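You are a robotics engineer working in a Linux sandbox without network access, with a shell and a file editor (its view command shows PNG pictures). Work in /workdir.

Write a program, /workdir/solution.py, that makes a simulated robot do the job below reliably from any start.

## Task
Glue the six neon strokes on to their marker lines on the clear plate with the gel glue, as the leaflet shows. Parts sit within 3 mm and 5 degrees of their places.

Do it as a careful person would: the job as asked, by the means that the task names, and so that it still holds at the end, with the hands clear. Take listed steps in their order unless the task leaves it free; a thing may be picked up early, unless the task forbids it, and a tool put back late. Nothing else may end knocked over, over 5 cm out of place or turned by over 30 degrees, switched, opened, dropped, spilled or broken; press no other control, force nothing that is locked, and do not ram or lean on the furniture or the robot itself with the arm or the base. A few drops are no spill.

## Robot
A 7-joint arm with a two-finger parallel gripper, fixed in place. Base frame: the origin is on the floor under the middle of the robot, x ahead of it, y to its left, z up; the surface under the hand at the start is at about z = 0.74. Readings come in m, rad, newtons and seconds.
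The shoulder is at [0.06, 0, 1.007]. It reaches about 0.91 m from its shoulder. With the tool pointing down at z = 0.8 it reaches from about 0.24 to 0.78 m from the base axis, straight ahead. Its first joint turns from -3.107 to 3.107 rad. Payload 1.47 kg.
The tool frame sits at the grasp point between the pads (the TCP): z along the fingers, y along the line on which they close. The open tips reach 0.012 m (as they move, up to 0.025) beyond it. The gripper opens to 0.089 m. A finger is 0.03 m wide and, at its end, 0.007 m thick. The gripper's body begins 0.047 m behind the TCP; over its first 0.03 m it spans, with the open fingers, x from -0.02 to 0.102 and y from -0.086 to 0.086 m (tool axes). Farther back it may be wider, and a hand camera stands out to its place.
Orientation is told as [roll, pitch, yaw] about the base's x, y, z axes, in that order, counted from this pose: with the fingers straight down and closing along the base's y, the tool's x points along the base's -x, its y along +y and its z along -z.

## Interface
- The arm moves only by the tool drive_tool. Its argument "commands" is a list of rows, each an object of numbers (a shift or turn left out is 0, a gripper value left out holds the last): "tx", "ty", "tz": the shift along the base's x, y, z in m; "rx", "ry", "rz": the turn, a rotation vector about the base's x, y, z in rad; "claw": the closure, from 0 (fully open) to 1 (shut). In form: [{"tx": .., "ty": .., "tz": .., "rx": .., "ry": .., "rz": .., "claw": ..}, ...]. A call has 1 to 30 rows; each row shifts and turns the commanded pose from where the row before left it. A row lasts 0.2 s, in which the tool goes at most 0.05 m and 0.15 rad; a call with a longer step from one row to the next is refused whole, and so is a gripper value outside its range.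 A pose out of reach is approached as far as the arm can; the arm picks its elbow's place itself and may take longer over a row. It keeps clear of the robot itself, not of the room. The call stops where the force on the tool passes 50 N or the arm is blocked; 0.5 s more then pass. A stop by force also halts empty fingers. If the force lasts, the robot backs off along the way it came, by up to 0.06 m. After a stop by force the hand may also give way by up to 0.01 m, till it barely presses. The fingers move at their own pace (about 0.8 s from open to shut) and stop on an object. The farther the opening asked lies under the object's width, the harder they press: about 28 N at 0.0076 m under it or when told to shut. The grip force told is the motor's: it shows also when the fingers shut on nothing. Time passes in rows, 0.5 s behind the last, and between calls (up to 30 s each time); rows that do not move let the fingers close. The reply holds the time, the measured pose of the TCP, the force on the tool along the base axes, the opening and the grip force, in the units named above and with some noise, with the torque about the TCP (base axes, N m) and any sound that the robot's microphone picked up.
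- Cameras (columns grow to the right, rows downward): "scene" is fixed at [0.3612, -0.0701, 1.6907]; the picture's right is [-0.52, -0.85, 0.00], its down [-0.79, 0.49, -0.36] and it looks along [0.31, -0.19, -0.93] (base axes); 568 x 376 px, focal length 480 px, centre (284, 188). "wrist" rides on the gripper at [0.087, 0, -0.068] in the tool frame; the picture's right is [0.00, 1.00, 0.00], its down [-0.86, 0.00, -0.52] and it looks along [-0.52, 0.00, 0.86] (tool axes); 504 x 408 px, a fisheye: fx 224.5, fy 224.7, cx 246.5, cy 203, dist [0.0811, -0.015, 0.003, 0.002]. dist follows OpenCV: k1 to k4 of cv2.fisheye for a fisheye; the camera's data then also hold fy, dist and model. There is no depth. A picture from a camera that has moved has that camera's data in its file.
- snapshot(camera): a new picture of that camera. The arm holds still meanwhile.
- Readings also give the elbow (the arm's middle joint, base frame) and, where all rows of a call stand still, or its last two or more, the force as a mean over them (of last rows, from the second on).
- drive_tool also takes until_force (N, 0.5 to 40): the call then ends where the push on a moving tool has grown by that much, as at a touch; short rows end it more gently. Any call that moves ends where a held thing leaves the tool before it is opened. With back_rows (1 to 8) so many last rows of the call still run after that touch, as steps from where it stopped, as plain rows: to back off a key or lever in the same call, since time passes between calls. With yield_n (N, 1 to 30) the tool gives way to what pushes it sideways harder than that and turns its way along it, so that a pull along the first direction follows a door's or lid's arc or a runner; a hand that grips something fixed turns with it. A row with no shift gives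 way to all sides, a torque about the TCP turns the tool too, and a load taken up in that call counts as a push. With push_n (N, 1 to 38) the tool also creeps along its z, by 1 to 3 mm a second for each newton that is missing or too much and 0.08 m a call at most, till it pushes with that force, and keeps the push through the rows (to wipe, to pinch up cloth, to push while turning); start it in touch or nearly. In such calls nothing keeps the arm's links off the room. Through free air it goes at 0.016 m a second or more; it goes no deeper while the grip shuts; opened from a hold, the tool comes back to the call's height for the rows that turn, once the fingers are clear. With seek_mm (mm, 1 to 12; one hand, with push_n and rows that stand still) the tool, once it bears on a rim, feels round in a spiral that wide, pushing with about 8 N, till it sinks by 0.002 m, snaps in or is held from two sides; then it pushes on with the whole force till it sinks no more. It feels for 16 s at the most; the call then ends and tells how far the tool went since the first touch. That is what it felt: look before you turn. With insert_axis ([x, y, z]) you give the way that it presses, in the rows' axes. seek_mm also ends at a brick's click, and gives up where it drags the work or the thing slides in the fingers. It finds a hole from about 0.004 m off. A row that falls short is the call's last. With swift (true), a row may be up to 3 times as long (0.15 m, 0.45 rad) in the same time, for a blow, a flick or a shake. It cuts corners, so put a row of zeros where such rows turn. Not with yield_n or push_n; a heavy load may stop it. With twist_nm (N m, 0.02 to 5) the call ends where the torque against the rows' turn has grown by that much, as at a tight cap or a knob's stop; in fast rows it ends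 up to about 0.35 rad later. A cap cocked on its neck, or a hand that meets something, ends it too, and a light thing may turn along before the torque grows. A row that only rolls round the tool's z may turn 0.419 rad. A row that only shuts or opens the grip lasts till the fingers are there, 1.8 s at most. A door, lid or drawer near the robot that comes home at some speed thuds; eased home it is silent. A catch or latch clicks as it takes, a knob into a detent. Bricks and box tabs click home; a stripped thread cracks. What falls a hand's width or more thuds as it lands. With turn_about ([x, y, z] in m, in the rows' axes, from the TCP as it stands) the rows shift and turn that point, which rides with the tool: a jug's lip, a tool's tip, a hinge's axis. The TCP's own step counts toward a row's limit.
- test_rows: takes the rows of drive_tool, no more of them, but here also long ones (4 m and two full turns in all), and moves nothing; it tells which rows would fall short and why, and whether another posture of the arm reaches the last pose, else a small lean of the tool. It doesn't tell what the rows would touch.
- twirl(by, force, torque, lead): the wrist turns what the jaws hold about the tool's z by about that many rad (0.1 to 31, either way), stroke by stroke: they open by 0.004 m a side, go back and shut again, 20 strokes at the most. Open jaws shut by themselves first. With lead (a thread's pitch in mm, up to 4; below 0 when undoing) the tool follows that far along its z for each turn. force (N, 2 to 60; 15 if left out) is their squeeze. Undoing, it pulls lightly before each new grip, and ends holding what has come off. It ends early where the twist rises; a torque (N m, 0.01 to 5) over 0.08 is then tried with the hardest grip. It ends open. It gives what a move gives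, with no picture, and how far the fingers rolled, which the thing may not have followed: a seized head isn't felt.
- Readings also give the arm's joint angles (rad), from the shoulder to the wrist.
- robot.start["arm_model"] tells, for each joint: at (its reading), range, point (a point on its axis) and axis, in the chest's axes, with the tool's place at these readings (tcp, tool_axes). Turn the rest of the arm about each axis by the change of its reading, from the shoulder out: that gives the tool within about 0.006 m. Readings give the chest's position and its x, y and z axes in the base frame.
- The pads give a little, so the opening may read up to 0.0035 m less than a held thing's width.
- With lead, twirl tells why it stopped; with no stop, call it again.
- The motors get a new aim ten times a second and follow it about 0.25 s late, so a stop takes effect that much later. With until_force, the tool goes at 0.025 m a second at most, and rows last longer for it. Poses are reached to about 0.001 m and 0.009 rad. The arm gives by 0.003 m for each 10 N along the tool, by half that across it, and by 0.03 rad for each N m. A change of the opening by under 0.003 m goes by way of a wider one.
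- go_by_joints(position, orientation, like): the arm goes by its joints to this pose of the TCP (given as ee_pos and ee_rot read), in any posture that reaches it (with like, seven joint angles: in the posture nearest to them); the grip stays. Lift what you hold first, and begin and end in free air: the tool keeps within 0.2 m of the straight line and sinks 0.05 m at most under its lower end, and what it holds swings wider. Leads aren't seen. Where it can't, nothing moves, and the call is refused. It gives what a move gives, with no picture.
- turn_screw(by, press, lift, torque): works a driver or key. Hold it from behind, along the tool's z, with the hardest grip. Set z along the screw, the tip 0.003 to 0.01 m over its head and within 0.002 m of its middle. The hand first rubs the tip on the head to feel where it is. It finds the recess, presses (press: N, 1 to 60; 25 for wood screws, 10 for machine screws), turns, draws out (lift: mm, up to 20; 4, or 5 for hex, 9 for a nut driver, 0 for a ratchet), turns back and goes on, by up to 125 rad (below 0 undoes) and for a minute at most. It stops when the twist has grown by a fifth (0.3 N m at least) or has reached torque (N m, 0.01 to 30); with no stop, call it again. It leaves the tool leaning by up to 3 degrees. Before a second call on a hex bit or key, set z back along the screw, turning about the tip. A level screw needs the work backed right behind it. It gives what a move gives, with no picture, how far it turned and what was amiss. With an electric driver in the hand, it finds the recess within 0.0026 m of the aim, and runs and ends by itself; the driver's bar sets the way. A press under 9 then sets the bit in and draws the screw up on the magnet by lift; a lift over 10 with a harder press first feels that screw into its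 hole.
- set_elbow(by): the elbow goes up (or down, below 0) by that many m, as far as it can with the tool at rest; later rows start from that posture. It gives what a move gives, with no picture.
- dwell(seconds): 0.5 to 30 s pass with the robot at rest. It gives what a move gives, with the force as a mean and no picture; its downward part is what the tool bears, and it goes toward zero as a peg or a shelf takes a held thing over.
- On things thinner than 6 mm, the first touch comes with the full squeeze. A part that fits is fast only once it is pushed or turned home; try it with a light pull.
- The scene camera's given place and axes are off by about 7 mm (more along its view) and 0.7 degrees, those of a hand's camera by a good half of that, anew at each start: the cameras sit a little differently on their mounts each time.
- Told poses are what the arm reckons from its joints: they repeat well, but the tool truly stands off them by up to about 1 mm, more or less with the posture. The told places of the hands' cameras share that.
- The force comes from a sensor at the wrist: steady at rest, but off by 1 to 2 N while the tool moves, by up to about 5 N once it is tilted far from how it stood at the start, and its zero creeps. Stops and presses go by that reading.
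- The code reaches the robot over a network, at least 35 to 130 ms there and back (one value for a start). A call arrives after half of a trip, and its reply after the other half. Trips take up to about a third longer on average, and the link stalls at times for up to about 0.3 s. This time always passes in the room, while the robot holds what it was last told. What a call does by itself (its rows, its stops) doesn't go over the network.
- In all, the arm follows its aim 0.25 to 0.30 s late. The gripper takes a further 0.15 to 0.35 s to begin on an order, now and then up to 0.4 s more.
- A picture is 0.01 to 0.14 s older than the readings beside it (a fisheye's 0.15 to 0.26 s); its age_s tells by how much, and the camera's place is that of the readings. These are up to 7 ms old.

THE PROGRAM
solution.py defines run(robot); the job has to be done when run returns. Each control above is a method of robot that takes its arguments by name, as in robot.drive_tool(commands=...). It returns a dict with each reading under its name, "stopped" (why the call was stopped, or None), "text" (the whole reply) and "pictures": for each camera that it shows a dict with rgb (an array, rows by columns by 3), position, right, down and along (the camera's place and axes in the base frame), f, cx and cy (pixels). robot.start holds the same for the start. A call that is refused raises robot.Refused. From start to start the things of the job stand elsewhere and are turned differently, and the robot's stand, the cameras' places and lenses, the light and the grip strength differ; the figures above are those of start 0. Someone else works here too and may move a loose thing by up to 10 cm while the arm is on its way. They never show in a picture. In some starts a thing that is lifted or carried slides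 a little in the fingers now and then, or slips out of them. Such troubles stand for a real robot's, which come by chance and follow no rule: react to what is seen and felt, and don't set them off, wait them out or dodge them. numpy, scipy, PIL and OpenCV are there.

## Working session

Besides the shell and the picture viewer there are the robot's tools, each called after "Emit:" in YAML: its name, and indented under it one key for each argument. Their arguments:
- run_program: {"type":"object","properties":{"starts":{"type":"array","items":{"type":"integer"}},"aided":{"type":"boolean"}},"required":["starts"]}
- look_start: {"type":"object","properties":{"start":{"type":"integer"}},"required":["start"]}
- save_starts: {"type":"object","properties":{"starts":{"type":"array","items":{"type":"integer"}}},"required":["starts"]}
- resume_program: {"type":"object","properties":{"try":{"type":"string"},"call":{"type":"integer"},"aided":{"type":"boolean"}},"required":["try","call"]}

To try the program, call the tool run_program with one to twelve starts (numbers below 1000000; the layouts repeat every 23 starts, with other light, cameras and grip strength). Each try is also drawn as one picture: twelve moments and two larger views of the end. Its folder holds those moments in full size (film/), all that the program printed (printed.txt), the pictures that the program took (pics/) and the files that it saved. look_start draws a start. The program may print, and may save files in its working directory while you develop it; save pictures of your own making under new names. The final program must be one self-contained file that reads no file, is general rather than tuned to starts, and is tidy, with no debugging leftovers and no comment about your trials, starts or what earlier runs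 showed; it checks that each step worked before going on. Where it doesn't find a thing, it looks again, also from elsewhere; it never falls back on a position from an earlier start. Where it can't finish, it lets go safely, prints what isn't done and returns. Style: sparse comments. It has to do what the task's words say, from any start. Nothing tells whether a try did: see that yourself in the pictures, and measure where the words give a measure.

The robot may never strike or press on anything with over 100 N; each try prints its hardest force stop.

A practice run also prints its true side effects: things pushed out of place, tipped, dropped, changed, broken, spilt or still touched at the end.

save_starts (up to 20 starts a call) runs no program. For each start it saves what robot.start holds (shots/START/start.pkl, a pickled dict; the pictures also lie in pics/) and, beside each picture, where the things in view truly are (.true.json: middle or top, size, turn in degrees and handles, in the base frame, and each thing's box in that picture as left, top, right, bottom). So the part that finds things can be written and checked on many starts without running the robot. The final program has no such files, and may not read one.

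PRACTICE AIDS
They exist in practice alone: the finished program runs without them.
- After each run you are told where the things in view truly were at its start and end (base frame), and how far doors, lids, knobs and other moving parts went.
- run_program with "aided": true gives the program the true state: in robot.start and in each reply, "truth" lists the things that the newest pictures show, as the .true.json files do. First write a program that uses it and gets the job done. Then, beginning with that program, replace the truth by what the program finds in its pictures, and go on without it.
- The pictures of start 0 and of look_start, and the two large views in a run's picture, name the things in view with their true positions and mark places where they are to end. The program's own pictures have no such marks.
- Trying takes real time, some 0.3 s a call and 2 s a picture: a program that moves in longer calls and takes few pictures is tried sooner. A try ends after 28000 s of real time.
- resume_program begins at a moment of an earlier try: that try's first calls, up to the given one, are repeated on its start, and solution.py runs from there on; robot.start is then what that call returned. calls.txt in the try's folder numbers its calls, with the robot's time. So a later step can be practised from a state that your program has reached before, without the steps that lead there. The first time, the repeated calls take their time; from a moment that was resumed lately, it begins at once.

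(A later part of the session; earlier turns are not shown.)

```bash
cd /workdir; ls; wc -l src/*; cat src/10_head.py src/20_view.py
```

```text
bak
dev
pics
runs
shots
solution.py
src
start0
  270 src/10_head.py
  213 src/20_view.py
  165 src/30_strokes.py
  119 src/35_things.py
  173 src/50_arm.py
  246 src/60_room.py
  540 src/70_job.py
 1726 total
"""Glue the six neon strokes of the cocktail sign on to their marker lines."""
from copy import copy
from functools import cached_property, lru_cache
from itertools import islice

import cv2
import numpy as np
from scipy.ndimage import map_coordinates
from scipy.optimize import least_squares
from scipy.spatial import cKDTree
from scipy.spatial.transform import Rotation

MM = 0.001
UP = np.array([0.0, 0.0, 1.0])
TABLE_Z = 0.74
PLATE_RISE = 7 * MM
SHOULDER = np.array([0.06, 0.0, 1.007])
MAX_OPENING = 0.0888


class Trouble(Exception):
    """A step did not work."""


class Stuck(Trouble):
    """Something has fallen into the wet glue and set there."""


# ---------------------------------------------------------------- geometry

def pose(position=(0, 0, 0), rotation=None):
    T = np.eye(4)
    T[:3, 3] = position
    if rotation is not None:
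        T[:3, :3] = rotation
    return T


def turn(axis, angle):
    return Rotation.from_euler(axis, angle).as_matrix()


def flat_pose(x, y, z, yaw):
    return pose((x, y, z), turn("z", yaw))


def nudge(v):
    return pose(v[:3], Rotation.from_rotvec(v[3:6]).as_matrix())


def inverse(T):
    return pose(-T[:3, :3].T @ T[:3, 3], T[:3, :3].T)


def apply(T, points):
    return np.asarray(points) @ T[:3, :3].T + T[:3, 3]


def shifted(T, by):
    return pose(T[:3, 3] + by, T[:3, :3])


def yaw_of(T):
    return np.arctan2(T[1, 0], T[0, 0])


def wrap(angle):
    return (angle + np.pi) % (2 * np.pi) - np.pi


def norm(v):
    return np.linalg.norm(v, axis=-1)


def at_height(xy, z):
    xy = np.asarray(xy, float)
    return np.concatenate([xy, np.broadcast_to(z, xy.shape[:-1])[..., None]], axis=-1)


DOWN = np.diag([-1.0, 1.0, -1.0])


def hand(position, yaw, lean=0.0):
    """Tool pose; the camera looks along yaw, and lean swings the fingertips that way."""
    return pose(position, turn("z", yaw) @ turn("y", -lean) @ DOWN)


def bearing(position):
    return np.arctan2(position[1] - SHOULDER[1], position[0] - SHOULDER[0])


def outward(position):
    a = bearing(position)
    return np.array([np.cos(a), np.sin(a), 0.0])


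# ---------------------------------------------------------------- the sign

def arc(centre, radius, angles):
    return np.asarray(centre) + radius * np.c_[np.cos(angles), np.sin(angles)]


def bent(a, b, c, radius):
    a, b, c = (np.array(p, float) for p in (a, b, c))
    u, v = (a - b) / norm(a - b), (c - b) / norm(c - b)
    half = np.arccos(u @ v) / 2
    centre = b + (u + v) / norm(u + v) * radius / np.sin(half)
    first, last = (np.arctan2(*(b + w * radius / np.tan(half) - centre)[::-1]) for w in (u, v))
    return np.vstack([a, arc(centre, radius, first + wrap(last - first) * np.linspace(0, 1, 6)), c])


HALF_WIDTH, HEIGHT = 4 * MM, 16 * MM
LEVELS = np.array([0, 3, 6, 9, 12, 13.2, 14.3, 15.2, 15.8]) * MM
SEEN_HIGHER = 0.8 * MM  # the foot's edge is lost in shadow


def half_width(z):
    return np.sqrt(np.maximum(HALF_WIDTH ** 2 - np.maximum(z - HEIGHT + HALF_WIDTH, 0) ** 2, 0))


class Stroke:
    """A wall with a round top. Its frame is the plate's, moved to the middle of its foot.

    dots are shares of its length. A hold is a place on the wall (mm from the start, or from the end
    if below 0) or, across the curl, a direction and a shift."""
    half, height, tip_rise = HALF_WIDTH, HEIGHT, 4 * MM

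    def __init__(self, name, colour, line_mm, dots, holds):
        self.name, self.colour = name, colour
        line = np.array(line_mm, float) * MM
        self.runs = np.r_[0, np.cumsum(norm(np.diff(line, axis=0)))]
        self.length = self.runs[-1]
        self.straight = len(line) == 2
        self.line = line
        middle = self.along(np.linspace(0, self.length, 50))[0].mean(0)
        self.line = line - middle
        self.home = pose(at_height(middle, 0))
        self.homes = [self.home, self.home @ flat_pose(0, 0, 0, np.pi)] if self.straight else [self.home]
        self.dots = np.array(dots) * self.length
        self.holds = [self._wall_hold(h * MM) if np.isscalar(h) else self._span_hold(*h) for h in holds]
        self.spine = self.along(np.linspace(0, self.length, int(self.length / (2 * MM)) + 1))[0]
        self.core = at_height(self.spine[1:-1], self.height / 2)
        self.hull = self.skin([0.0], 5 * MM)

    def _wall_hold(self, s):
        p, t = self.along(s % self.length)
        return flat_pose(*p, 0, np.arctan2(t[1], t[0])), 2 * self.half

    def _span_hold(self, degrees, shift_mm):
        centre = at_height(CURL_CENTRE * MM, 0) - self.home[:3, 3]
        place = pose(centre, turn("z", np.radians(degrees + 90))) @ pose((shift_mm * MM, 0, 0))
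        return place, 2 * (CURL_RADIUS * MM + HALF_WIDTH)

    def along(self, s):
        def point(q):
            return np.stack([np.interp(q, self.runs, self.line[:, k]) for k in (0, 1)], axis=-1)

        tangent = point(s + 1.5 * MM) - point(s - 1.5 * MM)
        return point(s), tangent / norm(tangent)[..., None]

    def offsets(self, xy):
        """How far points lie aside of the line, and beyond its ends."""
        legs = np.diff(self.line, axis=0) / np.diff(self.runs)[:, None]
        starts = self.line[:-1]
        ahead = xy @ legs.T - (starts * legs).sum(1)
        normals = legs[:, ::-1] * [1, -1]
        aside = xy @ normals.T - (starts * normals).sum(1)
        gaps = np.hypot(aside, ahead - np.clip(ahead, 0, np.diff(self.runs)))
        leg = gaps.argmin(-1)[..., None]
        gap, aside, run = (np.take_along_axis(a, leg, -1)[..., 0] for a in (gaps, aside, ahead + self.runs[:-1]))
        beyond = np.maximum(-run, run - self.length)
        return np.where(beyond > 0, np.abs(aside), gap), beyond

    def gaps(self, origin, rays):
        """How far these rays pass by; below 0 where they meet the stroke."""
        sink = np.maximum(-rays[:, 2:], 0.05)
        runs = (origin[2] - SEEN_HIGHER - LEVELS) / sink
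        aside, beyond = self.offsets(origin[:2] + rays[:, None, :2] * runs[..., None])
        return np.maximum(aside - half_width(LEVELS), beyond).min(1)

    def on_cut_end(self, origin, rays):
        """Which of these rays meet one of the cut ends, where the colour is broken by the wires."""
        hit = np.zeros(len(rays), bool)
        for p, t, side in zip(*self.along(np.array([0, self.length])), (-1, 1)):
            end = inverse(flat_pose(*p, 0, np.arctan2(*(side * t)[::-1])))
            o, d = apply(end, origin), rays @ end[:3, :3].T
            q = o + d * (o[0] / np.maximum(-d[:, :1], 1e-6))
            hit |= (o[0] > 0) & (np.abs(q[:, 1]) < self.half + 2 * MM) & (np.abs(q[:, 2] - 4 * MM) < 8 * MM)
        return hit

    def could_cover(self, points):
        return 0.6 < np.sqrt(points.var(0).sum() / self.spine.var(0).sum()) < 1.9

    def rough_yaw(self, points):
        return min(np.radians(np.arange(0, 360, 8)),
                   key=lambda a: (cKDTree(self.spine).query(points @ turn("z", a)[:2, :2])[0] ** 2).sum())

    def skin(self, levels, step=1.5 * MM):
        p, t = self.along(np.linspace(0, self.length, int(self.length / step) + 1))
        n = t[:, ::-1] * [1, -1]
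        return np.vstack([at_height(p + side * half_width(z) * n, z) for z in levels for side in (-1, 1)])


CURL_CENTRE, CURL_RADIUS = np.array([-58.0, 52.0]), 21
STROKES = [
    Stroke("blue vee", "blue", bent((-58, 25), (0, -33), (58, 25), 12), (0.12, 0.5, 0.88), (50, -50, 40, -40, 22, -22)),
    Stroke("long blue stroke", "blue", [(-62, 40), (62, 40)], (0.2, 0.5, 0.8), (62, 45, -45, 25, -25)),
    Stroke("short green stroke", "green", [(0, -38), (0, -72)], (0.27, 0.73), (17,)),
    Stroke("long green stroke", "green", [(-36, -83), (36, -83)], (0.2, 0.8), (36, 13, -13, 8, -8)),
    Stroke("orange curl", "orange", arc(CURL_CENTRE, CURL_RADIUS, np.radians(np.linspace(-5, 205, 15))),
           (0.25, 0.75), ((10, 0), (12, 5), (14, 7))),
    Stroke("pink hook", "pink", bent((12, 50), (28, 78), (66, 84), 15), (0.3, 0.8), (-15, -11, 10, 13, 16)),
]


class Bottle:
    """The glue bottle's yellow body between two heights. Its frame is at the nozzle's tip."""
    name, colour = "glue bottle", "yellow"
    RADIUS, TOP, ROUNDING = 12.7 * MM, 97 * MM, 4 * MM

    def __init__(self, low, high):
        self.low, self.high = low, high
        self.core = at_height(np.zeros((12, 2)), np.linspace(low + 6 * MM, self.TOP - 6 * MM, 12))
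        self.hull = np.vstack([(0, 0, 0), at_height(arc((0, 0), self.RADIUS, np.arange(6)), low)])

    def gaps(self, origin, rays):
        nearest = -(rays[:, :2] @ origin[:2]) / np.maximum(norm(rays[:, :2]) ** 2, 0.01)
        p = origin + rays[:, None] * (nearest[:, None] + np.linspace(-0.04, 0.04, 81))[..., None]
        q = np.stack([norm(p[..., :2]) - self.RADIUS, p[..., 2] - self.high], axis=-1) + self.ROUNDING
        rounded = norm(np.maximum(q, 0)) + np.minimum(q.max(-1), 0) - self.ROUNDING
        return np.maximum(rounded, self.low - p[..., 2]).min(1)

    def could_cover(self, points):
        return 10 * MM < np.sqrt(points.var(0).sum()) < 80 * MM

    def rough_yaw(self, points):
        return 0.0


BOTTLE, BOTTLE_IN_HOLDER = Bottle(31.8 * MM, 95 * MM), Bottle(46 * MM, Bottle.TOP)
HOLDER_FLOOR, HOLDER_DEPTH = 12 * MM, 48 * MM


class Fallen(Stroke):
    """Something straight that lies on its side: a stroke with its round edge to +y, the bottle with its nozzle to +x.

    upright is the thing's own frame in this one."""

    def __init__(self, thing):
        self.thing, angles = thing, np.radians(np.arange(0, 181, 15))
        if thing is BOTTLE:
            length, self.half, self.height = thing.TOP - thing.low, thing.RADIUS, 2 * thing.RADIUS
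            self.left = self.half * np.sin(angles)
            self.right = -self.left
            self.upright = pose((thing.TOP - length / 2, 0, self.half), turn("y", -np.pi / 2) @ turn("z", np.pi))
        else:
            length, self.half, self.height, self.tip_rise = thing.length, HEIGHT / 2, 2 * HALF_WIDTH, 1.5 * MM
            self.left, self.right = self.half - HALF_WIDTH * (1 - np.sin(angles)), -self.half
            self.upright = pose((0, -self.half, HALF_WIDTH), turn("x", -np.pi / 2)) @ inverse(thing.holds[0][0])
        self.levels = self.height * (1 - np.cos(angles)) / 2
        super().__init__(thing.name, thing.colour, [(0, 0), (length / MM, 0)], (),
                         length / MM * np.array([0.5, 0.35, 0.65, 0.22, 0.78, 0.05, 0.95]))

    def gaps(self, origin, rays):
        runs = (origin[2] - self.levels) / np.maximum(-rays[:, 2:], 0.05)
        x, y = origin[0] + rays[:, :1] * runs, origin[1] + rays[:, 1:2] * runs
        return np.max([y - self.left, self.right - y, np.abs(x) - self.length / 2], axis=0).min(1)


FALLEN = {thing: Fallen(thing) for thing in [BOTTLE] + [s for s in STROKES if s.straight]}
# ---------------------------------------------------------------- pictures

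def told_place(picture):
    u, _, vt = np.linalg.svd(np.array([picture[k] for k in ("right", "down", "along")], float).T)
    return pose(picture["position"], u @ vt)


class View:
    """A picture with its camera. mount is the shared correction of that camera's told pose."""

    def __init__(self, picture, told, mount):
        self.rgb = np.asarray(picture["rgb"])
        self.told, self.mount = told, mount
        self.focal = np.array([picture["f"], picture.get("fy", picture["f"])], float)
        self.centre = np.array([picture["cx"], picture["cy"]], float)
        self.fisheye = np.array(picture["dist"], float) if picture.get("model") == "fisheye" else None
        self.size = np.array(self.rgb.shape[1::-1])

    @property
    def camera(self):
        return self.told @ nudge(self.mount)

    @cached_property
    def table_light(self):
        return np.percentile(self.rgb[::4, ::4].max(2), 75)

    @cached_property
    def shade(self):
        return cv2.GaussianBlur(self.rgb.astype(np.float32), (0, 0), 0.6).max(2) / self.table_light

    @cached_property
    def chroma(self):
        """Red against green and blue against both, where 0 is the table's tint."""
        log = np.log(cv2.GaussianBlur(self.rgb.astype(np.float32), (0, 0), 0.6) + 6)
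        chroma = log @ np.array([[1, -0.5], [-1, -0.5], [0, 1]], np.float32)
        return chroma - np.median(chroma[self.shade > 0.4][::7], axis=0)

    def _stretch(self, angle):
        return 1 + angle ** 2 * np.polyval(self.fisheye[::-1], angle ** 2)

    def project(self, points):
        q = apply(inverse(self.camera), points)
        if self.fisheye is None:
            return q[..., :2] / np.maximum(q[..., 2:], 1e-3) * self.focal + self.centre
        r = norm(q[..., :2]) + 1e-12
        angle = np.minimum(np.arctan2(r, q[..., 2]), 1.6)
        return q[..., :2] * (angle * self._stretch(angle) / r)[..., None] * self.focal + self.centre

    def local_rays(self, pixels):
        m = (np.asarray(pixels, float) - self.centre) / self.focal
        r = norm(m) + 1e-12
        angle = np.arctan(r)
        if self.fisheye is not None:
            for _ in range(10):
                angle = r / self._stretch(angle)
        return at_height(m * (np.sin(angle) / r)[..., None], np.cos(angle))

    def rays(self, pixels):
        return self.local_rays(pixels) @ self.camera[:3, :3].T

    def on_level(self, pixels, z):
        origin, d = self.camera[:3, 3], self.rays(pixels)
        return origin + d * ((z - origin[2]) / np.minimum(d[..., 2:], -0.02))

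    def sample(self, image, pixels):
        return map_coordinates(image, [pixels[..., 1], pixels[..., 0]], order=1, mode="nearest")

    def warp(self, image, points):
        pixels = self.project(points).astype(np.float32)
        return cv2.remap(image, pixels[..., 0], pixels[..., 1], cv2.INTER_LINEAR)


# ---------------------------------------------------------------- the plate

AREA_LOW, AREA_HIGH = np.array([0.15, -0.8]), np.array([1.1, 0.8])


def area_grid(step, z):
    x, y = (np.arange(AREA_LOW[k], AREA_HIGH[k], step) for k in (0, 1))
    return at_height(np.stack(np.meshgrid(x, y, indexing="ij"), axis=-1), z)


def spot_plate(view):
    """Match the marker drawing in a picture seen from above; gives (score, x, y, yaw)."""
    step, half = 2 * MM, 62
    grid = area_grid(step, TABLE_Z + PLATE_RISE)
    top = view.warp(view.rgb[..., 1].astype(np.float32), grid) + 4
    ground = cv2.morphologyEx(top, cv2.MORPH_CLOSE, np.ones((7, 7)))
    dark = cv2.GaussianBlur(np.clip(1 - top / ground - 0.1, 0, 0.5), (0, 0), 1.6)
    dark += np.random.default_rng(0).normal(0, 0.01, dark.shape).astype(np.float32)

    def match(yaw, image, corner):
        template = np.zeros((2 * half + 1,) * 2, np.float32)
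        for s in STROKES:
            p = apply(flat_pose(0, 0, 0, yaw) @ s.home, at_height(s.line, 0))[:, 1::-1] / step + half
            cv2.polylines(template, [np.int32(p * 16)], False, 1.0, 2, shift=4)
        scores = cv2.matchTemplate(image, cv2.GaussianBlur(template, (0, 0), 1.6), cv2.TM_CCOEFF_NORMED)
        return scores.max(), corner + np.unravel_index(scores.argmax(), scores.shape), yaw

    _, cell, yaw = max((match(a, dark, np.zeros(2, int)) for a in np.radians(np.arange(0, 360, 6))),
                       key=lambda m: m[0])
    corner = np.maximum(cell - 5, 0)
    patch = dark[corner[0]:cell[0] + 2 * half + 6, corner[1]:cell[1] + 2 * half + 6]
    score, cell, yaw = max((match(yaw + a, patch, corner) for a in np.radians(np.arange(-4, 5))),
                           key=lambda m: m[0])
    return (score, *(AREA_LOW + (cell + half) * step), yaw)


def line_probes(stroke):
    """Points on a marker line, the way to search from each, and which of them are its ends."""
    p, t = stroke.along(np.arange(4 * MM, stroke.length - 3 * MM, 4 * MM))
    ends, out = stroke.along(np.array([0, stroke.length]))
    return (np.vstack([p, ends]) + stroke.home[:2, 3],
            np.vstack([t[:, ::-1] * [1, -1], out * [[-1], [1]]]),
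            np.arange(len(p) + 2) >= len(p))


def dark_line_offset(profile, is_end):
    """Index of a dark line's middle, or of its end, in a profile with 0.25 mm steps."""
    if is_end:
        dark, light = np.median(profile[:12]), profile[-20:-8]
        level = (dark + np.median(light)) / 2
        k = np.argmax(profile > level)
        if dark > 0.55 * np.median(light) or light.min() < 0.8 * np.median(light) or k < 8:
            return None
        return k - (profile[k] - level) / (profile[k] - profile[k - 1])
    k = np.argmin(profile[10:-10]) + 10
    dim, bright = sorted((profile[:k].max(), profile[k:].max()))
    if profile[k] >= 0.55 * dim or dim < 0.7 * bright:
        return None
    level = (profile[k] + dim) / 2
    a, b = k - np.argmax(profile[k::-1] > level), k + np.argmax(profile[k:] > level)
    a = a + (profile[a] - level) / (profile[a] - profile[a + 1])
    b = b - (profile[b] - level) / (profile[b] - profile[b - 1])
    return (a + b) / 2 if 14 < b - a < 28 else None


def line_marks(view, plate, strokes):
    """Where the bare lines show in a picture: plate points, search ways and camera rays."""
    points, ways, is_end = (np.concatenate(a) for a in zip(*map(line_probes, strokes)))
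    steps = np.arange(-32, 33) * 0.25 * MM
    pixels = view.project(apply(plate, at_height(points[:, None] + ways[:, None] * steps[:, None], 0)))
    profiles = view.sample(view.rgb[..., 1].astype(float), pixels)
    sharp = norm(pixels[:, -1] - pixels[:, 0]) > 8
    inside = np.all((pixels > 0) & (pixels < view.size - 1), axis=(1, 2))
    found, seen = [], []
    for i in np.flatnonzero(sharp & inside):
        k = dark_line_offset(profiles[i], is_end[i])
        if k is not None:
            found.append(i)
            seen.append([np.interp(k, np.arange(len(steps)), pixels[i, :, c]) for c in (0, 1)])
    return points[found], ways[found], view.local_rays(np.reshape(seen, (-1, 2)))


def line_misfit(camera, plate, marks):
    points, ways, rays = marks
    T = inverse(plate) @ camera
    d = rays @ T[:3, :3].T
    hit = T[:2, 3] - d[:, :2] * T[2, 3] / d[:, 2:]
    return ((hit - points) * ways).sum(1) / MM


def slide_on_lines(view, plate, strokes):
    """The plate pose, shifted by up to 2 cm to where this picture shows its lines."""
    points, ways, is_end = (np.concatenate(a) for a in zip(*map(line_probes, strokes)))
    span = np.arange(-20, 21, 2) * MM
    shifts = np.stack(np.meshgrid(span, span), axis=-1).reshape(-1, 1, 2)
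    left, middle, right = (
        np.log(view.sample(view.rgb[..., 1] + 8.0, view.project(apply(plate, at_height(
            points[~is_end] + side * ways[~is_end] + shifts, 0))))) for side in (-6 * MM, 0, 6 * MM))
    score = np.clip(np.minimum(left, right) - middle, 0, 1).sum(1)
    return plate @ pose(at_height(shifts[score.argmax(), 0], 0))


def calibrate(views, plate, level_known):
    """Fit the plate's pose and the wrist camera's mount to the lines in several pictures."""
    mount, level = views[0].mount, plate[2, 3]
    for k in range(4):
        marks = [line_marks(v, plate if k else slide_on_lines(v, plate, STROKES), STROKES) for v in views]

        def unpack(x):
            return x[:6], plate @ flat_pose(*x[6:])

        def misfit(x):
            m, p = unpack(x)
            prior = np.r_[m / np.repeat([0.02, 0.04], 3), (p[2, 3] - level) / (0.02 * MM if level_known else 0.01)]
            return np.concatenate([line_misfit(v.told @ nudge(m), p, k) for v, k in zip(views, marks)] + [prior])

        fit = least_squares(misfit, np.r_[mount, np.zeros(4)], loss="soft_l1", f_scale=0.3, x_scale=MM)
        mount[:], plate = unpack(fit.x)
    good = int((np.abs(fit.fun) < 0.6).sum())
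    if good < 40 * len(views) or good < 0.75 * len(fit.fun):
        raise Trouble("the marker lines do not show clearly")
    return plate


def track_plate(view, plate, strokes):
    """The plate's pose, trimmed by the lines of these strokes, and how many marks bear it out."""
    spread = np.array([1.5 * MM, 1.5 * MM, 0.004])
    marks = line_marks(view, plate, strokes)

    def place(x):
        return plate @ flat_pose(*(x * spread)[:2], 0, x[2] * spread[2])

    fit = least_squares(lambda x: np.r_[line_misfit(view.camera, place(x), marks), x / 2], np.zeros(3),
                        loss="soft_l1", f_scale=0.3)
    return place(fit.x), int((np.abs(fit.fun[:-3]) < 0.7).sum())


def dot_shows(view, plate, stroke, s):
    """Whether the line is covered by something pale at this place."""
    spots = stroke.along(s + np.arange(-3, 4) * MM)[0]
    return view.sample(view.shade, view.project(apply(plate @ stroke.home, at_height(spots, MM)))).max() > 0.55
```

```bash
cd /workdir; cat src/30_strokes.py src/35_things.py
```

```text
# ---------------------------------------------------------------- finding coloured things

TINTS = {"blue": (-0.45, 0.65), "green": (-0.62, -0.08), "pink": (0.52, 0.1), "orange": (0.5, -0.8),
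         "yellow": (0.13, -1.3)}


def colour_mask(view, colour, closing):
    tint = np.array(TINTS[colour])
    along, across = (view.chroma @ w / (tint @ tint) for w in (tint, tint[::-1] * [1, -1]))
    mask = (along > 0.42) & (np.abs(across) < 0.1 + 0.22 * along)
    return cv2.morphologyEx(mask.astype(np.uint8), cv2.MORPH_CLOSE, np.ones((closing, closing), np.uint8))


def trace(view, contour):
    """Outline pixels moved to the middle of their colour step, and which may be a hiding thing's edge."""
    way = (np.roll(contour, -2, 0) - np.roll(contour, 2, 0))[:, ::-1] * [-1, 1]
    way = way / (norm(way)[:, None] + 1e-6)
    pixels = (contour[:, None] + way[:, None] * np.arange(-1.5, 4.1, 0.5)[:, None]).astype(np.float32)
    profile = cv2.remap(view.rgb.astype(np.float32), pixels[..., 0], pixels[..., 1], cv2.INTER_LINEAR)
    apart = norm(profile - profile[:, -1:])
    apart /= apart[:, :7].max(1, keepdims=True) + 1e-6
    reach = np.clip(0.5 * np.clip(2 * apart[:, 1:] - 0.5, 0, 1).sum(1) - 1.25, -0.5, 2.5)
    light = profile.max(2) / view.table_light
    doubtful = (light[:, -3:].min(1) < 0.3) | (light[:, 4:].min(1) < np.minimum(0.25, 0.7 * light[:, 0]))
    doubtful |= np.any((contour < 3) | (contour > view.size - 4), axis=1)
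    return contour + way * np.where(doubtful, 0, reach)[:, None], doubtful


def contours(mask):
    found = cv2.findContours(mask, cv2.RETR_EXTERNAL, cv2.CHAIN_APPROX_NONE)[0]
    return [c[:, 0] for c in found if cv2.contourArea(c) >= 10]


class Outline:
    """The edge of some coloured spots in one picture, for fitting a shape to."""

    def __init__(self, view, mask, spots):
        pixels, doubtful = (np.concatenate(a) for a in zip(*(trace(view, c) for c in spots)))
        every = len(pixels) // 250 + 1
        self.view, self.mask, self.origin = view, mask, view.camera[:3, 3]
        self.rays, self.doubtful = view.rays(pixels[::every]), doubtful[::every]

    def gaps(self, shape, T):
        return shape.gaps(apply(inverse(T), self.origin), self.rays @ T[:3, :3])

    def keep(self, chosen):
        self.rays, self.doubtful = self.rays[chosen], self.doubtful[chosen]

    def agreement(self, shape, T):
        """0 to 1: the share of the outline that lies on the shape's, times that of the shape in colour."""
        allowed = 0.5 * MM + 0.8 * norm(T[:3, 3] - self.origin) / self.view.focal[0]
        on_edge = np.abs(self.gaps(shape, T)[~self.doubtful]) < allowed
        core = self.view.project(apply(T, shape.core))
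        coloured = self.view.sample(self.mask, core) > 0
        lit = self.view.sample(self.view.shade, core) > 0.3
        return on_edge.sum() / (len(on_edge) + 1) * coloured.sum() / max((coloured | lit).sum(), 1)


def fit(shape, outlines, start, spread, pivot=np.eye(4)):
    """The best pose near start; spread tells how far it may be shifted and turned in the pivot's frame."""
    free, doubtful = np.flatnonzero(spread), np.concatenate([o.doubtful for o in outlines])
    weight = np.sqrt(max(len(doubtful) / len(outlines) / 60, 1))

    def place(x):
        step = np.zeros(6)
        step[free] = x[1:] * np.asarray(spread)[free]
        return start @ pivot @ nudge(step) @ inverse(pivot)

    def misfit(x):
        T = place(x)
        gaps = np.concatenate([o.gaps(shape, T) for o in outlines]) / MM - 0.3 * x[0]
        gaps = np.where(doubtful, np.maximum(gaps - 0.3, 0), gaps)
        return np.r_[gaps / (0.25 + gaps ** 2) ** 0.25 * 2, weight * x]

    return place(least_squares(misfit, np.zeros(len(free) + 1), xtol=1e-3, ftol=1e-3, max_nfev=25).x)


ASKEW = (0.02, 0.02, 0.01, 0.1, 0.1, 0.5)
SLOPING = (0.02, 0.02, 0.01, 0, 0.15, 0.5)
ON_LEVEL = (0.02, 0.02, 0, 0, 0, 0.5)
UPRIGHT = (0.01, 0.01, 0, 0, 0, 0)
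SAGGED = (0.1 * MM, 0.4 * MM, 0.01, 0.004, 0, 0.01)
SWUNG = (1 * MM, 0.4 * MM, 0.01, 0.004, 0.1, 0)


def sightings(shape, view, z):
    """(score, pose) for each spot that could be this shape, standing at height z."""
    mask, found = colour_mask(view, shape.colour, 3), []
    for spot in contours(mask):
        points = view.on_level(spot[::len(spot) // 100 + 1], z + shape.core[:, 2].mean())[:, :2]
        middle = points.mean(0)
        if norm(middle - SHOULDER[:2]) > 1.0 or not shape.could_cover(points - middle):
            continue
        outline = Outline(view, mask, [spot])
        T = fit(shape, [outline], flat_pose(*middle, z, shape.rough_yaw(points - middle)), ON_LEVEL)
        found.append((outline.agreement(shape, T) * (1 - outline.doubtful.mean()), T))
    return found


def find(shape, views, z):
    """Where the pictures agree that the shape stands, or None."""
    seen = [s for view in views for s in sightings(shape, view, z) if s[0] > 0.5]

    def support(sighting):
        return sum(score ** 4 for score, T in seen if norm(T[:3, 3] - sighting[1][:3, 3]) < 8 * MM) + sighting[0]

    best = max(seen, key=support, default=None)
    return best[1] if best and support(best) > 1.2 else None


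def outline_near(shape, view, T, others):
    """The outline of the shape's colour around T, less that of look-alikes; None if there is none."""
    mask = colour_mask(view, shape.colour, 7)
    core = cKDTree(view.project(apply(T, shape.core)))
    spots = [c for c in contours(mask) if core.query(c)[0].min() < 40]
    if not spots:
        return None
    outline = Outline(view, mask, spots)
    for other, place in others:
        if other.colour == shape.colour:
            outline.keep(outline.gaps(other, place) > 1.5 * MM)
    return outline


def refit(shape, views, start, spread, others=(), pivot=np.eye(4)):
    """(agreement, pose) of a shape that is expected near start; others are look-alikes with their poses."""
    outlines, T = [o for o in (outline_near(shape, view, start, others) for view in views) if o], start
    for limit in (12 * MM, 4 * MM):
        for outline in outlines:
            outline.keep(outline.gaps(shape, T) < limit)
        outlines = [o for o in outlines if (~o.doubtful).sum() >= 12]
        if len(outlines) < min(len(views), 2):
            return 0.0, start
        T = fit(shape, outlines, start if limit > 5 * MM else T, spread, pivot)
        if isinstance(shape, Stroke):
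            for o in outlines:
                o.doubtful |= shape.on_cut_end(apply(inverse(T), o.origin), o.rays @ T[:3, :3])
    return np.mean([o.agreement(shape, T) for o in outlines]), T


def mismatch(stroke, view, T, others):
    """The area (pixels) where the picture belies the stroke's pose: its colour outside it, or none inside."""
    corners = view.project(apply(T, stroke.skin([0.0, HEIGHT], 5 * MM)))
    low, high = (np.clip(c, 0, view.size - 1).astype(int) for c in (corners.min(0) - 25, corners.max(0) + 25))
    pixels = np.stack(np.meshgrid(*(np.arange(a, b + 1, 2) for a, b in zip(low, high))), axis=-1)
    rays, window = view.rays(pixels.reshape(-1, 2)), (pixels[..., 1], pixels[..., 0])

    def gaps(shape, place):
        return shape.gaps(apply(inverse(place), view.camera[:3, 3]), rays @ place[:3, :3]).reshape(pixels.shape[:2])

    gap, coloured = gaps(stroke, T), colour_mask(view, stroke.colour, 9)[window] > 0
    spots = cv2.connectedComponents(coloured.astype(np.uint8))[1]
    extra = np.isin(spots, spots[coloured & (gap < 0)]) & (gap > 2 * MM)
    for other, place in others:
        if other.colour == stroke.colour:
            extra &= gaps(other, place) > 2.5 * MM
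    missing = (gap < -1.5 * MM) & ~coloured & (view.shade[window] > 0.45)
    return 4 * int(cv2.morphologyEx((extra | missing).astype(np.uint8), cv2.MORPH_OPEN, np.ones((2, 2))).sum())


def pinch_of(shape, in_hand):
    """The frame, in the thing's own, in which it can sag and swing between the pads."""
    tool = inverse(in_hand)
    spot = shape.core[norm(shape.core - apply(tool, (0, 0, 0.015))).argmin()]
    return flat_pose(*spot, np.arctan2(-tool[0, 1], tool[1, 1]))
# ---------------------------------------------------------------- finding the other things

LEAFLET_WIDTH, LEAFLET_HEIGHT, LEAFLET_SLOPE = 0.42, 0.265, 0.625
CELL = 4 * MM


def find_holder(views, z):
    """The holder's floor, where the sight lines to the bottle in it cross; None if that is not seen."""
    T = find(BOTTLE_IN_HOLDER, views, z)
    if T is None:
        return None
    rows, offsets = [np.eye(2) / 20], [np.zeros(2)]
    for view in views:
        score, seen = refit(BOTTLE_IN_HOLDER, [view], T, UPRIGHT)
        sight = seen[:2, 3] - view.camera[:2, 3]
        if score > 0.7:
            rows.append(np.array([sight[::-1] * [1, -1], sight / 6]) / (sight @ sight))
            offsets.append(rows[-1] @ (seen - T)[:2, 3])
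    return pose(T[:3, 3] + at_height(np.linalg.lstsq(np.vstack(rows), np.concatenate(offsets), rcond=None)[0], 0))


def rough_pose(shape, views, room):
    """Where the pictures, seen from above, agree on the shape's colour; None if they do so nowhere."""
    masks = [colour_mask(v, shape.colour, 3).astype(np.float32) for v in views]
    half, found = int(norm(shape.spine).max() / CELL) + 8, []

    def drawn(yaw, width):
        image = np.zeros((2 * half + 1,) * 2, np.float32)
        p = apply(flat_pose(0, 0, 0, yaw), shape.core)[:, 1::-1] / CELL + half
        return cv2.polylines(image, [np.int32(p * 16)], False, 1.0, width, shift=4) / image.sum()

    for z in room.table + np.array([8, 16, 26]) * MM:
        grid = area_grid(CELL, z)
        votes = sum(v.warp(m, grid) for v, m in zip(views, masks)) ** 2 * room.bare
        for other, T in room.others(shape):
            if other.colour == shape.colour:
                votes *= np.max(other.offsets(apply(inverse(T), grid)[..., :2]), axis=0) > other.half + 5 * MM
        for yaw in np.radians(np.arange(0, 180 if shape.straight else 360, 6)):
            scores = cv2.filter2D(votes, -1, drawn(yaw, int(2 * shape.half / CELL) - 1) - drawn(yaw, 12) / 2)
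            cell = np.unravel_index(scores.argmax(), scores.shape)
            found.append((scores[cell], flat_pose(*grid[cell][:2], z - shape.height / 2, yaw)))
    score, T = max(found, key=lambda f: f[0])
    return T if score > 0.8 else None


def facing(fallen, views, T):
    """T, turned end for end if the bottle's white nozzle, or the gloss on a stroke's round edge, says so."""
    def sign(P, view):
        if fallen.thing is BOTTLE:
            collar = np.array([(fallen.length / 2 + x * MM, 0, fallen.half) for x in (0, 2, 4)])
            return np.log(view.sample(view.rgb[..., 2] + 8.0, view.project(apply(P, collar)))).mean()
        face = np.meshgrid(np.linspace(-0.4, 0.4, 25) * fallen.length, np.arange(1.5, 6.6, 0.5) * MM)
        strip = view.warp(view.rgb + np.float32(8), apply(P, at_height(np.stack(face, axis=-1), fallen.height)))
        across = np.log(strip.mean(1)).mean(1)
        return (2 * across[2:-2] - across[:-4] - across[4:]).max()

    return max((T, T @ flat_pose(0, 0, 0, np.pi)), key=lambda P: sum(sign(P, view) for view in views))


def make_out(thing, views, room):
    """(shape, pose) of a thing that stands askew or lies on its side; None if it does not show."""
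    fallen, others = FALLEN.get(thing), room.others(thing)
    T, fits = rough_pose(fallen or thing, views, room), []
    if T is None:
        return None
    if fallen:
        fits.append((*refit(fallen, views, T, SLOPING, others), fallen))
        T = T @ pose((0, 0, -HALF_WIDTH))
    if thing is not BOTTLE:
        start = T @ inverse(thing.holds[0][0]) if fallen else T
        fits.append((*refit(thing, views, start, ASKEW, others), thing))
    score, T, shape = max(fits, key=lambda f: f[0])
    dbg("made out", [round(f[0], 2) for f in fits], show(T))  # dbg
    return (shape, facing(shape, views, T) if shape is fallen else T) if score > 0.55 else None


def past_the_hand(views):
    """1 at the pixels that the hand leaves free in these wrist pictures."""
    hidden = np.percentile([v.shade for v in views], 80, axis=0) < 0.4
    hidden[int(0.84 * len(hidden)):] = True
    return cv2.erode((~hidden).astype(np.float32), np.ones((9, 9)), borderValue=0)


def bare_table(views):
    """Which cells of area_grid some picture shows to be bare table."""
    grid, free = area_grid(CELL, TABLE_Z), past_the_hand(views)
    bare = [v.warp(free * (v.shade > 0.55) * (norm(v.chroma) < 0.3), grid) > 0.5 for v in views]
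    return np.any(bare, axis=0)


def find_leaflets(views, plate):
    """Poses of the leaflets' lower edges: where print on a leaning plane agrees between the pictures."""
    free = past_the_hand(views)
    images = [np.dstack([np.log(v.shade + 0.1), free]) for v in views]
    xs, ys = plate[0, 3] + np.arange(0.1, 0.4, CELL), plate[1, 3] + np.arange(-0.8, 0.8, CELL)
    y, h = np.meshgrid(ys, np.arange(0.03, 0.2, CELL))

    def likeness(x):
        marks = []
        for view, image in zip(views, images):
            face = view.warp(image, np.stack([x + h * LEAFLET_SLOPE, y, TABLE_Z + h], axis=-1))
            soft = cv2.GaussianBlur(face, (0, 0), 2)
            marks.append(np.tanh(8 * (face[..., 0] - soft[..., 0])) * (soft[..., 1] > 0.97))
        return (np.sum(marks, 0) ** 2 - np.square(marks).sum(0)).mean(0)

    ridge = np.array([likeness(x) for x in xs], np.float32)
    ridge = np.clip(ridge - cv2.blur(ridge, (1, 11)), -0.3, 0.3)
    half, yaws, scores = int(LEAFLET_WIDTH / 2 / CELL), np.radians(np.arange(-15, 16)), []
    for yaw in yaws:
        edge = np.zeros((2 * half + 1,) * 2, np.float32)
        ends = half + np.outer([-1, 1], [np.cos(yaw), -np.sin(yaw)]) * half
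        cv2.polylines(edge, [np.int32(ends * 16)], False, 1.0, shift=4)
        scores.append(cv2.filter2D(ridge, -1, edge / edge.sum(), borderType=cv2.BORDER_CONSTANT))
    scores, found = np.array(scores), []
    while scores.max() > 0.09:
        k, i, j = np.unravel_index(scores.argmax(), scores.shape)
        found.append(flat_pose(xs[i], ys[j], TABLE_Z, yaws[k]))
        scores[:, :, max(j - 2 * half, 0):j + 2 * half] = 0
    return found
```

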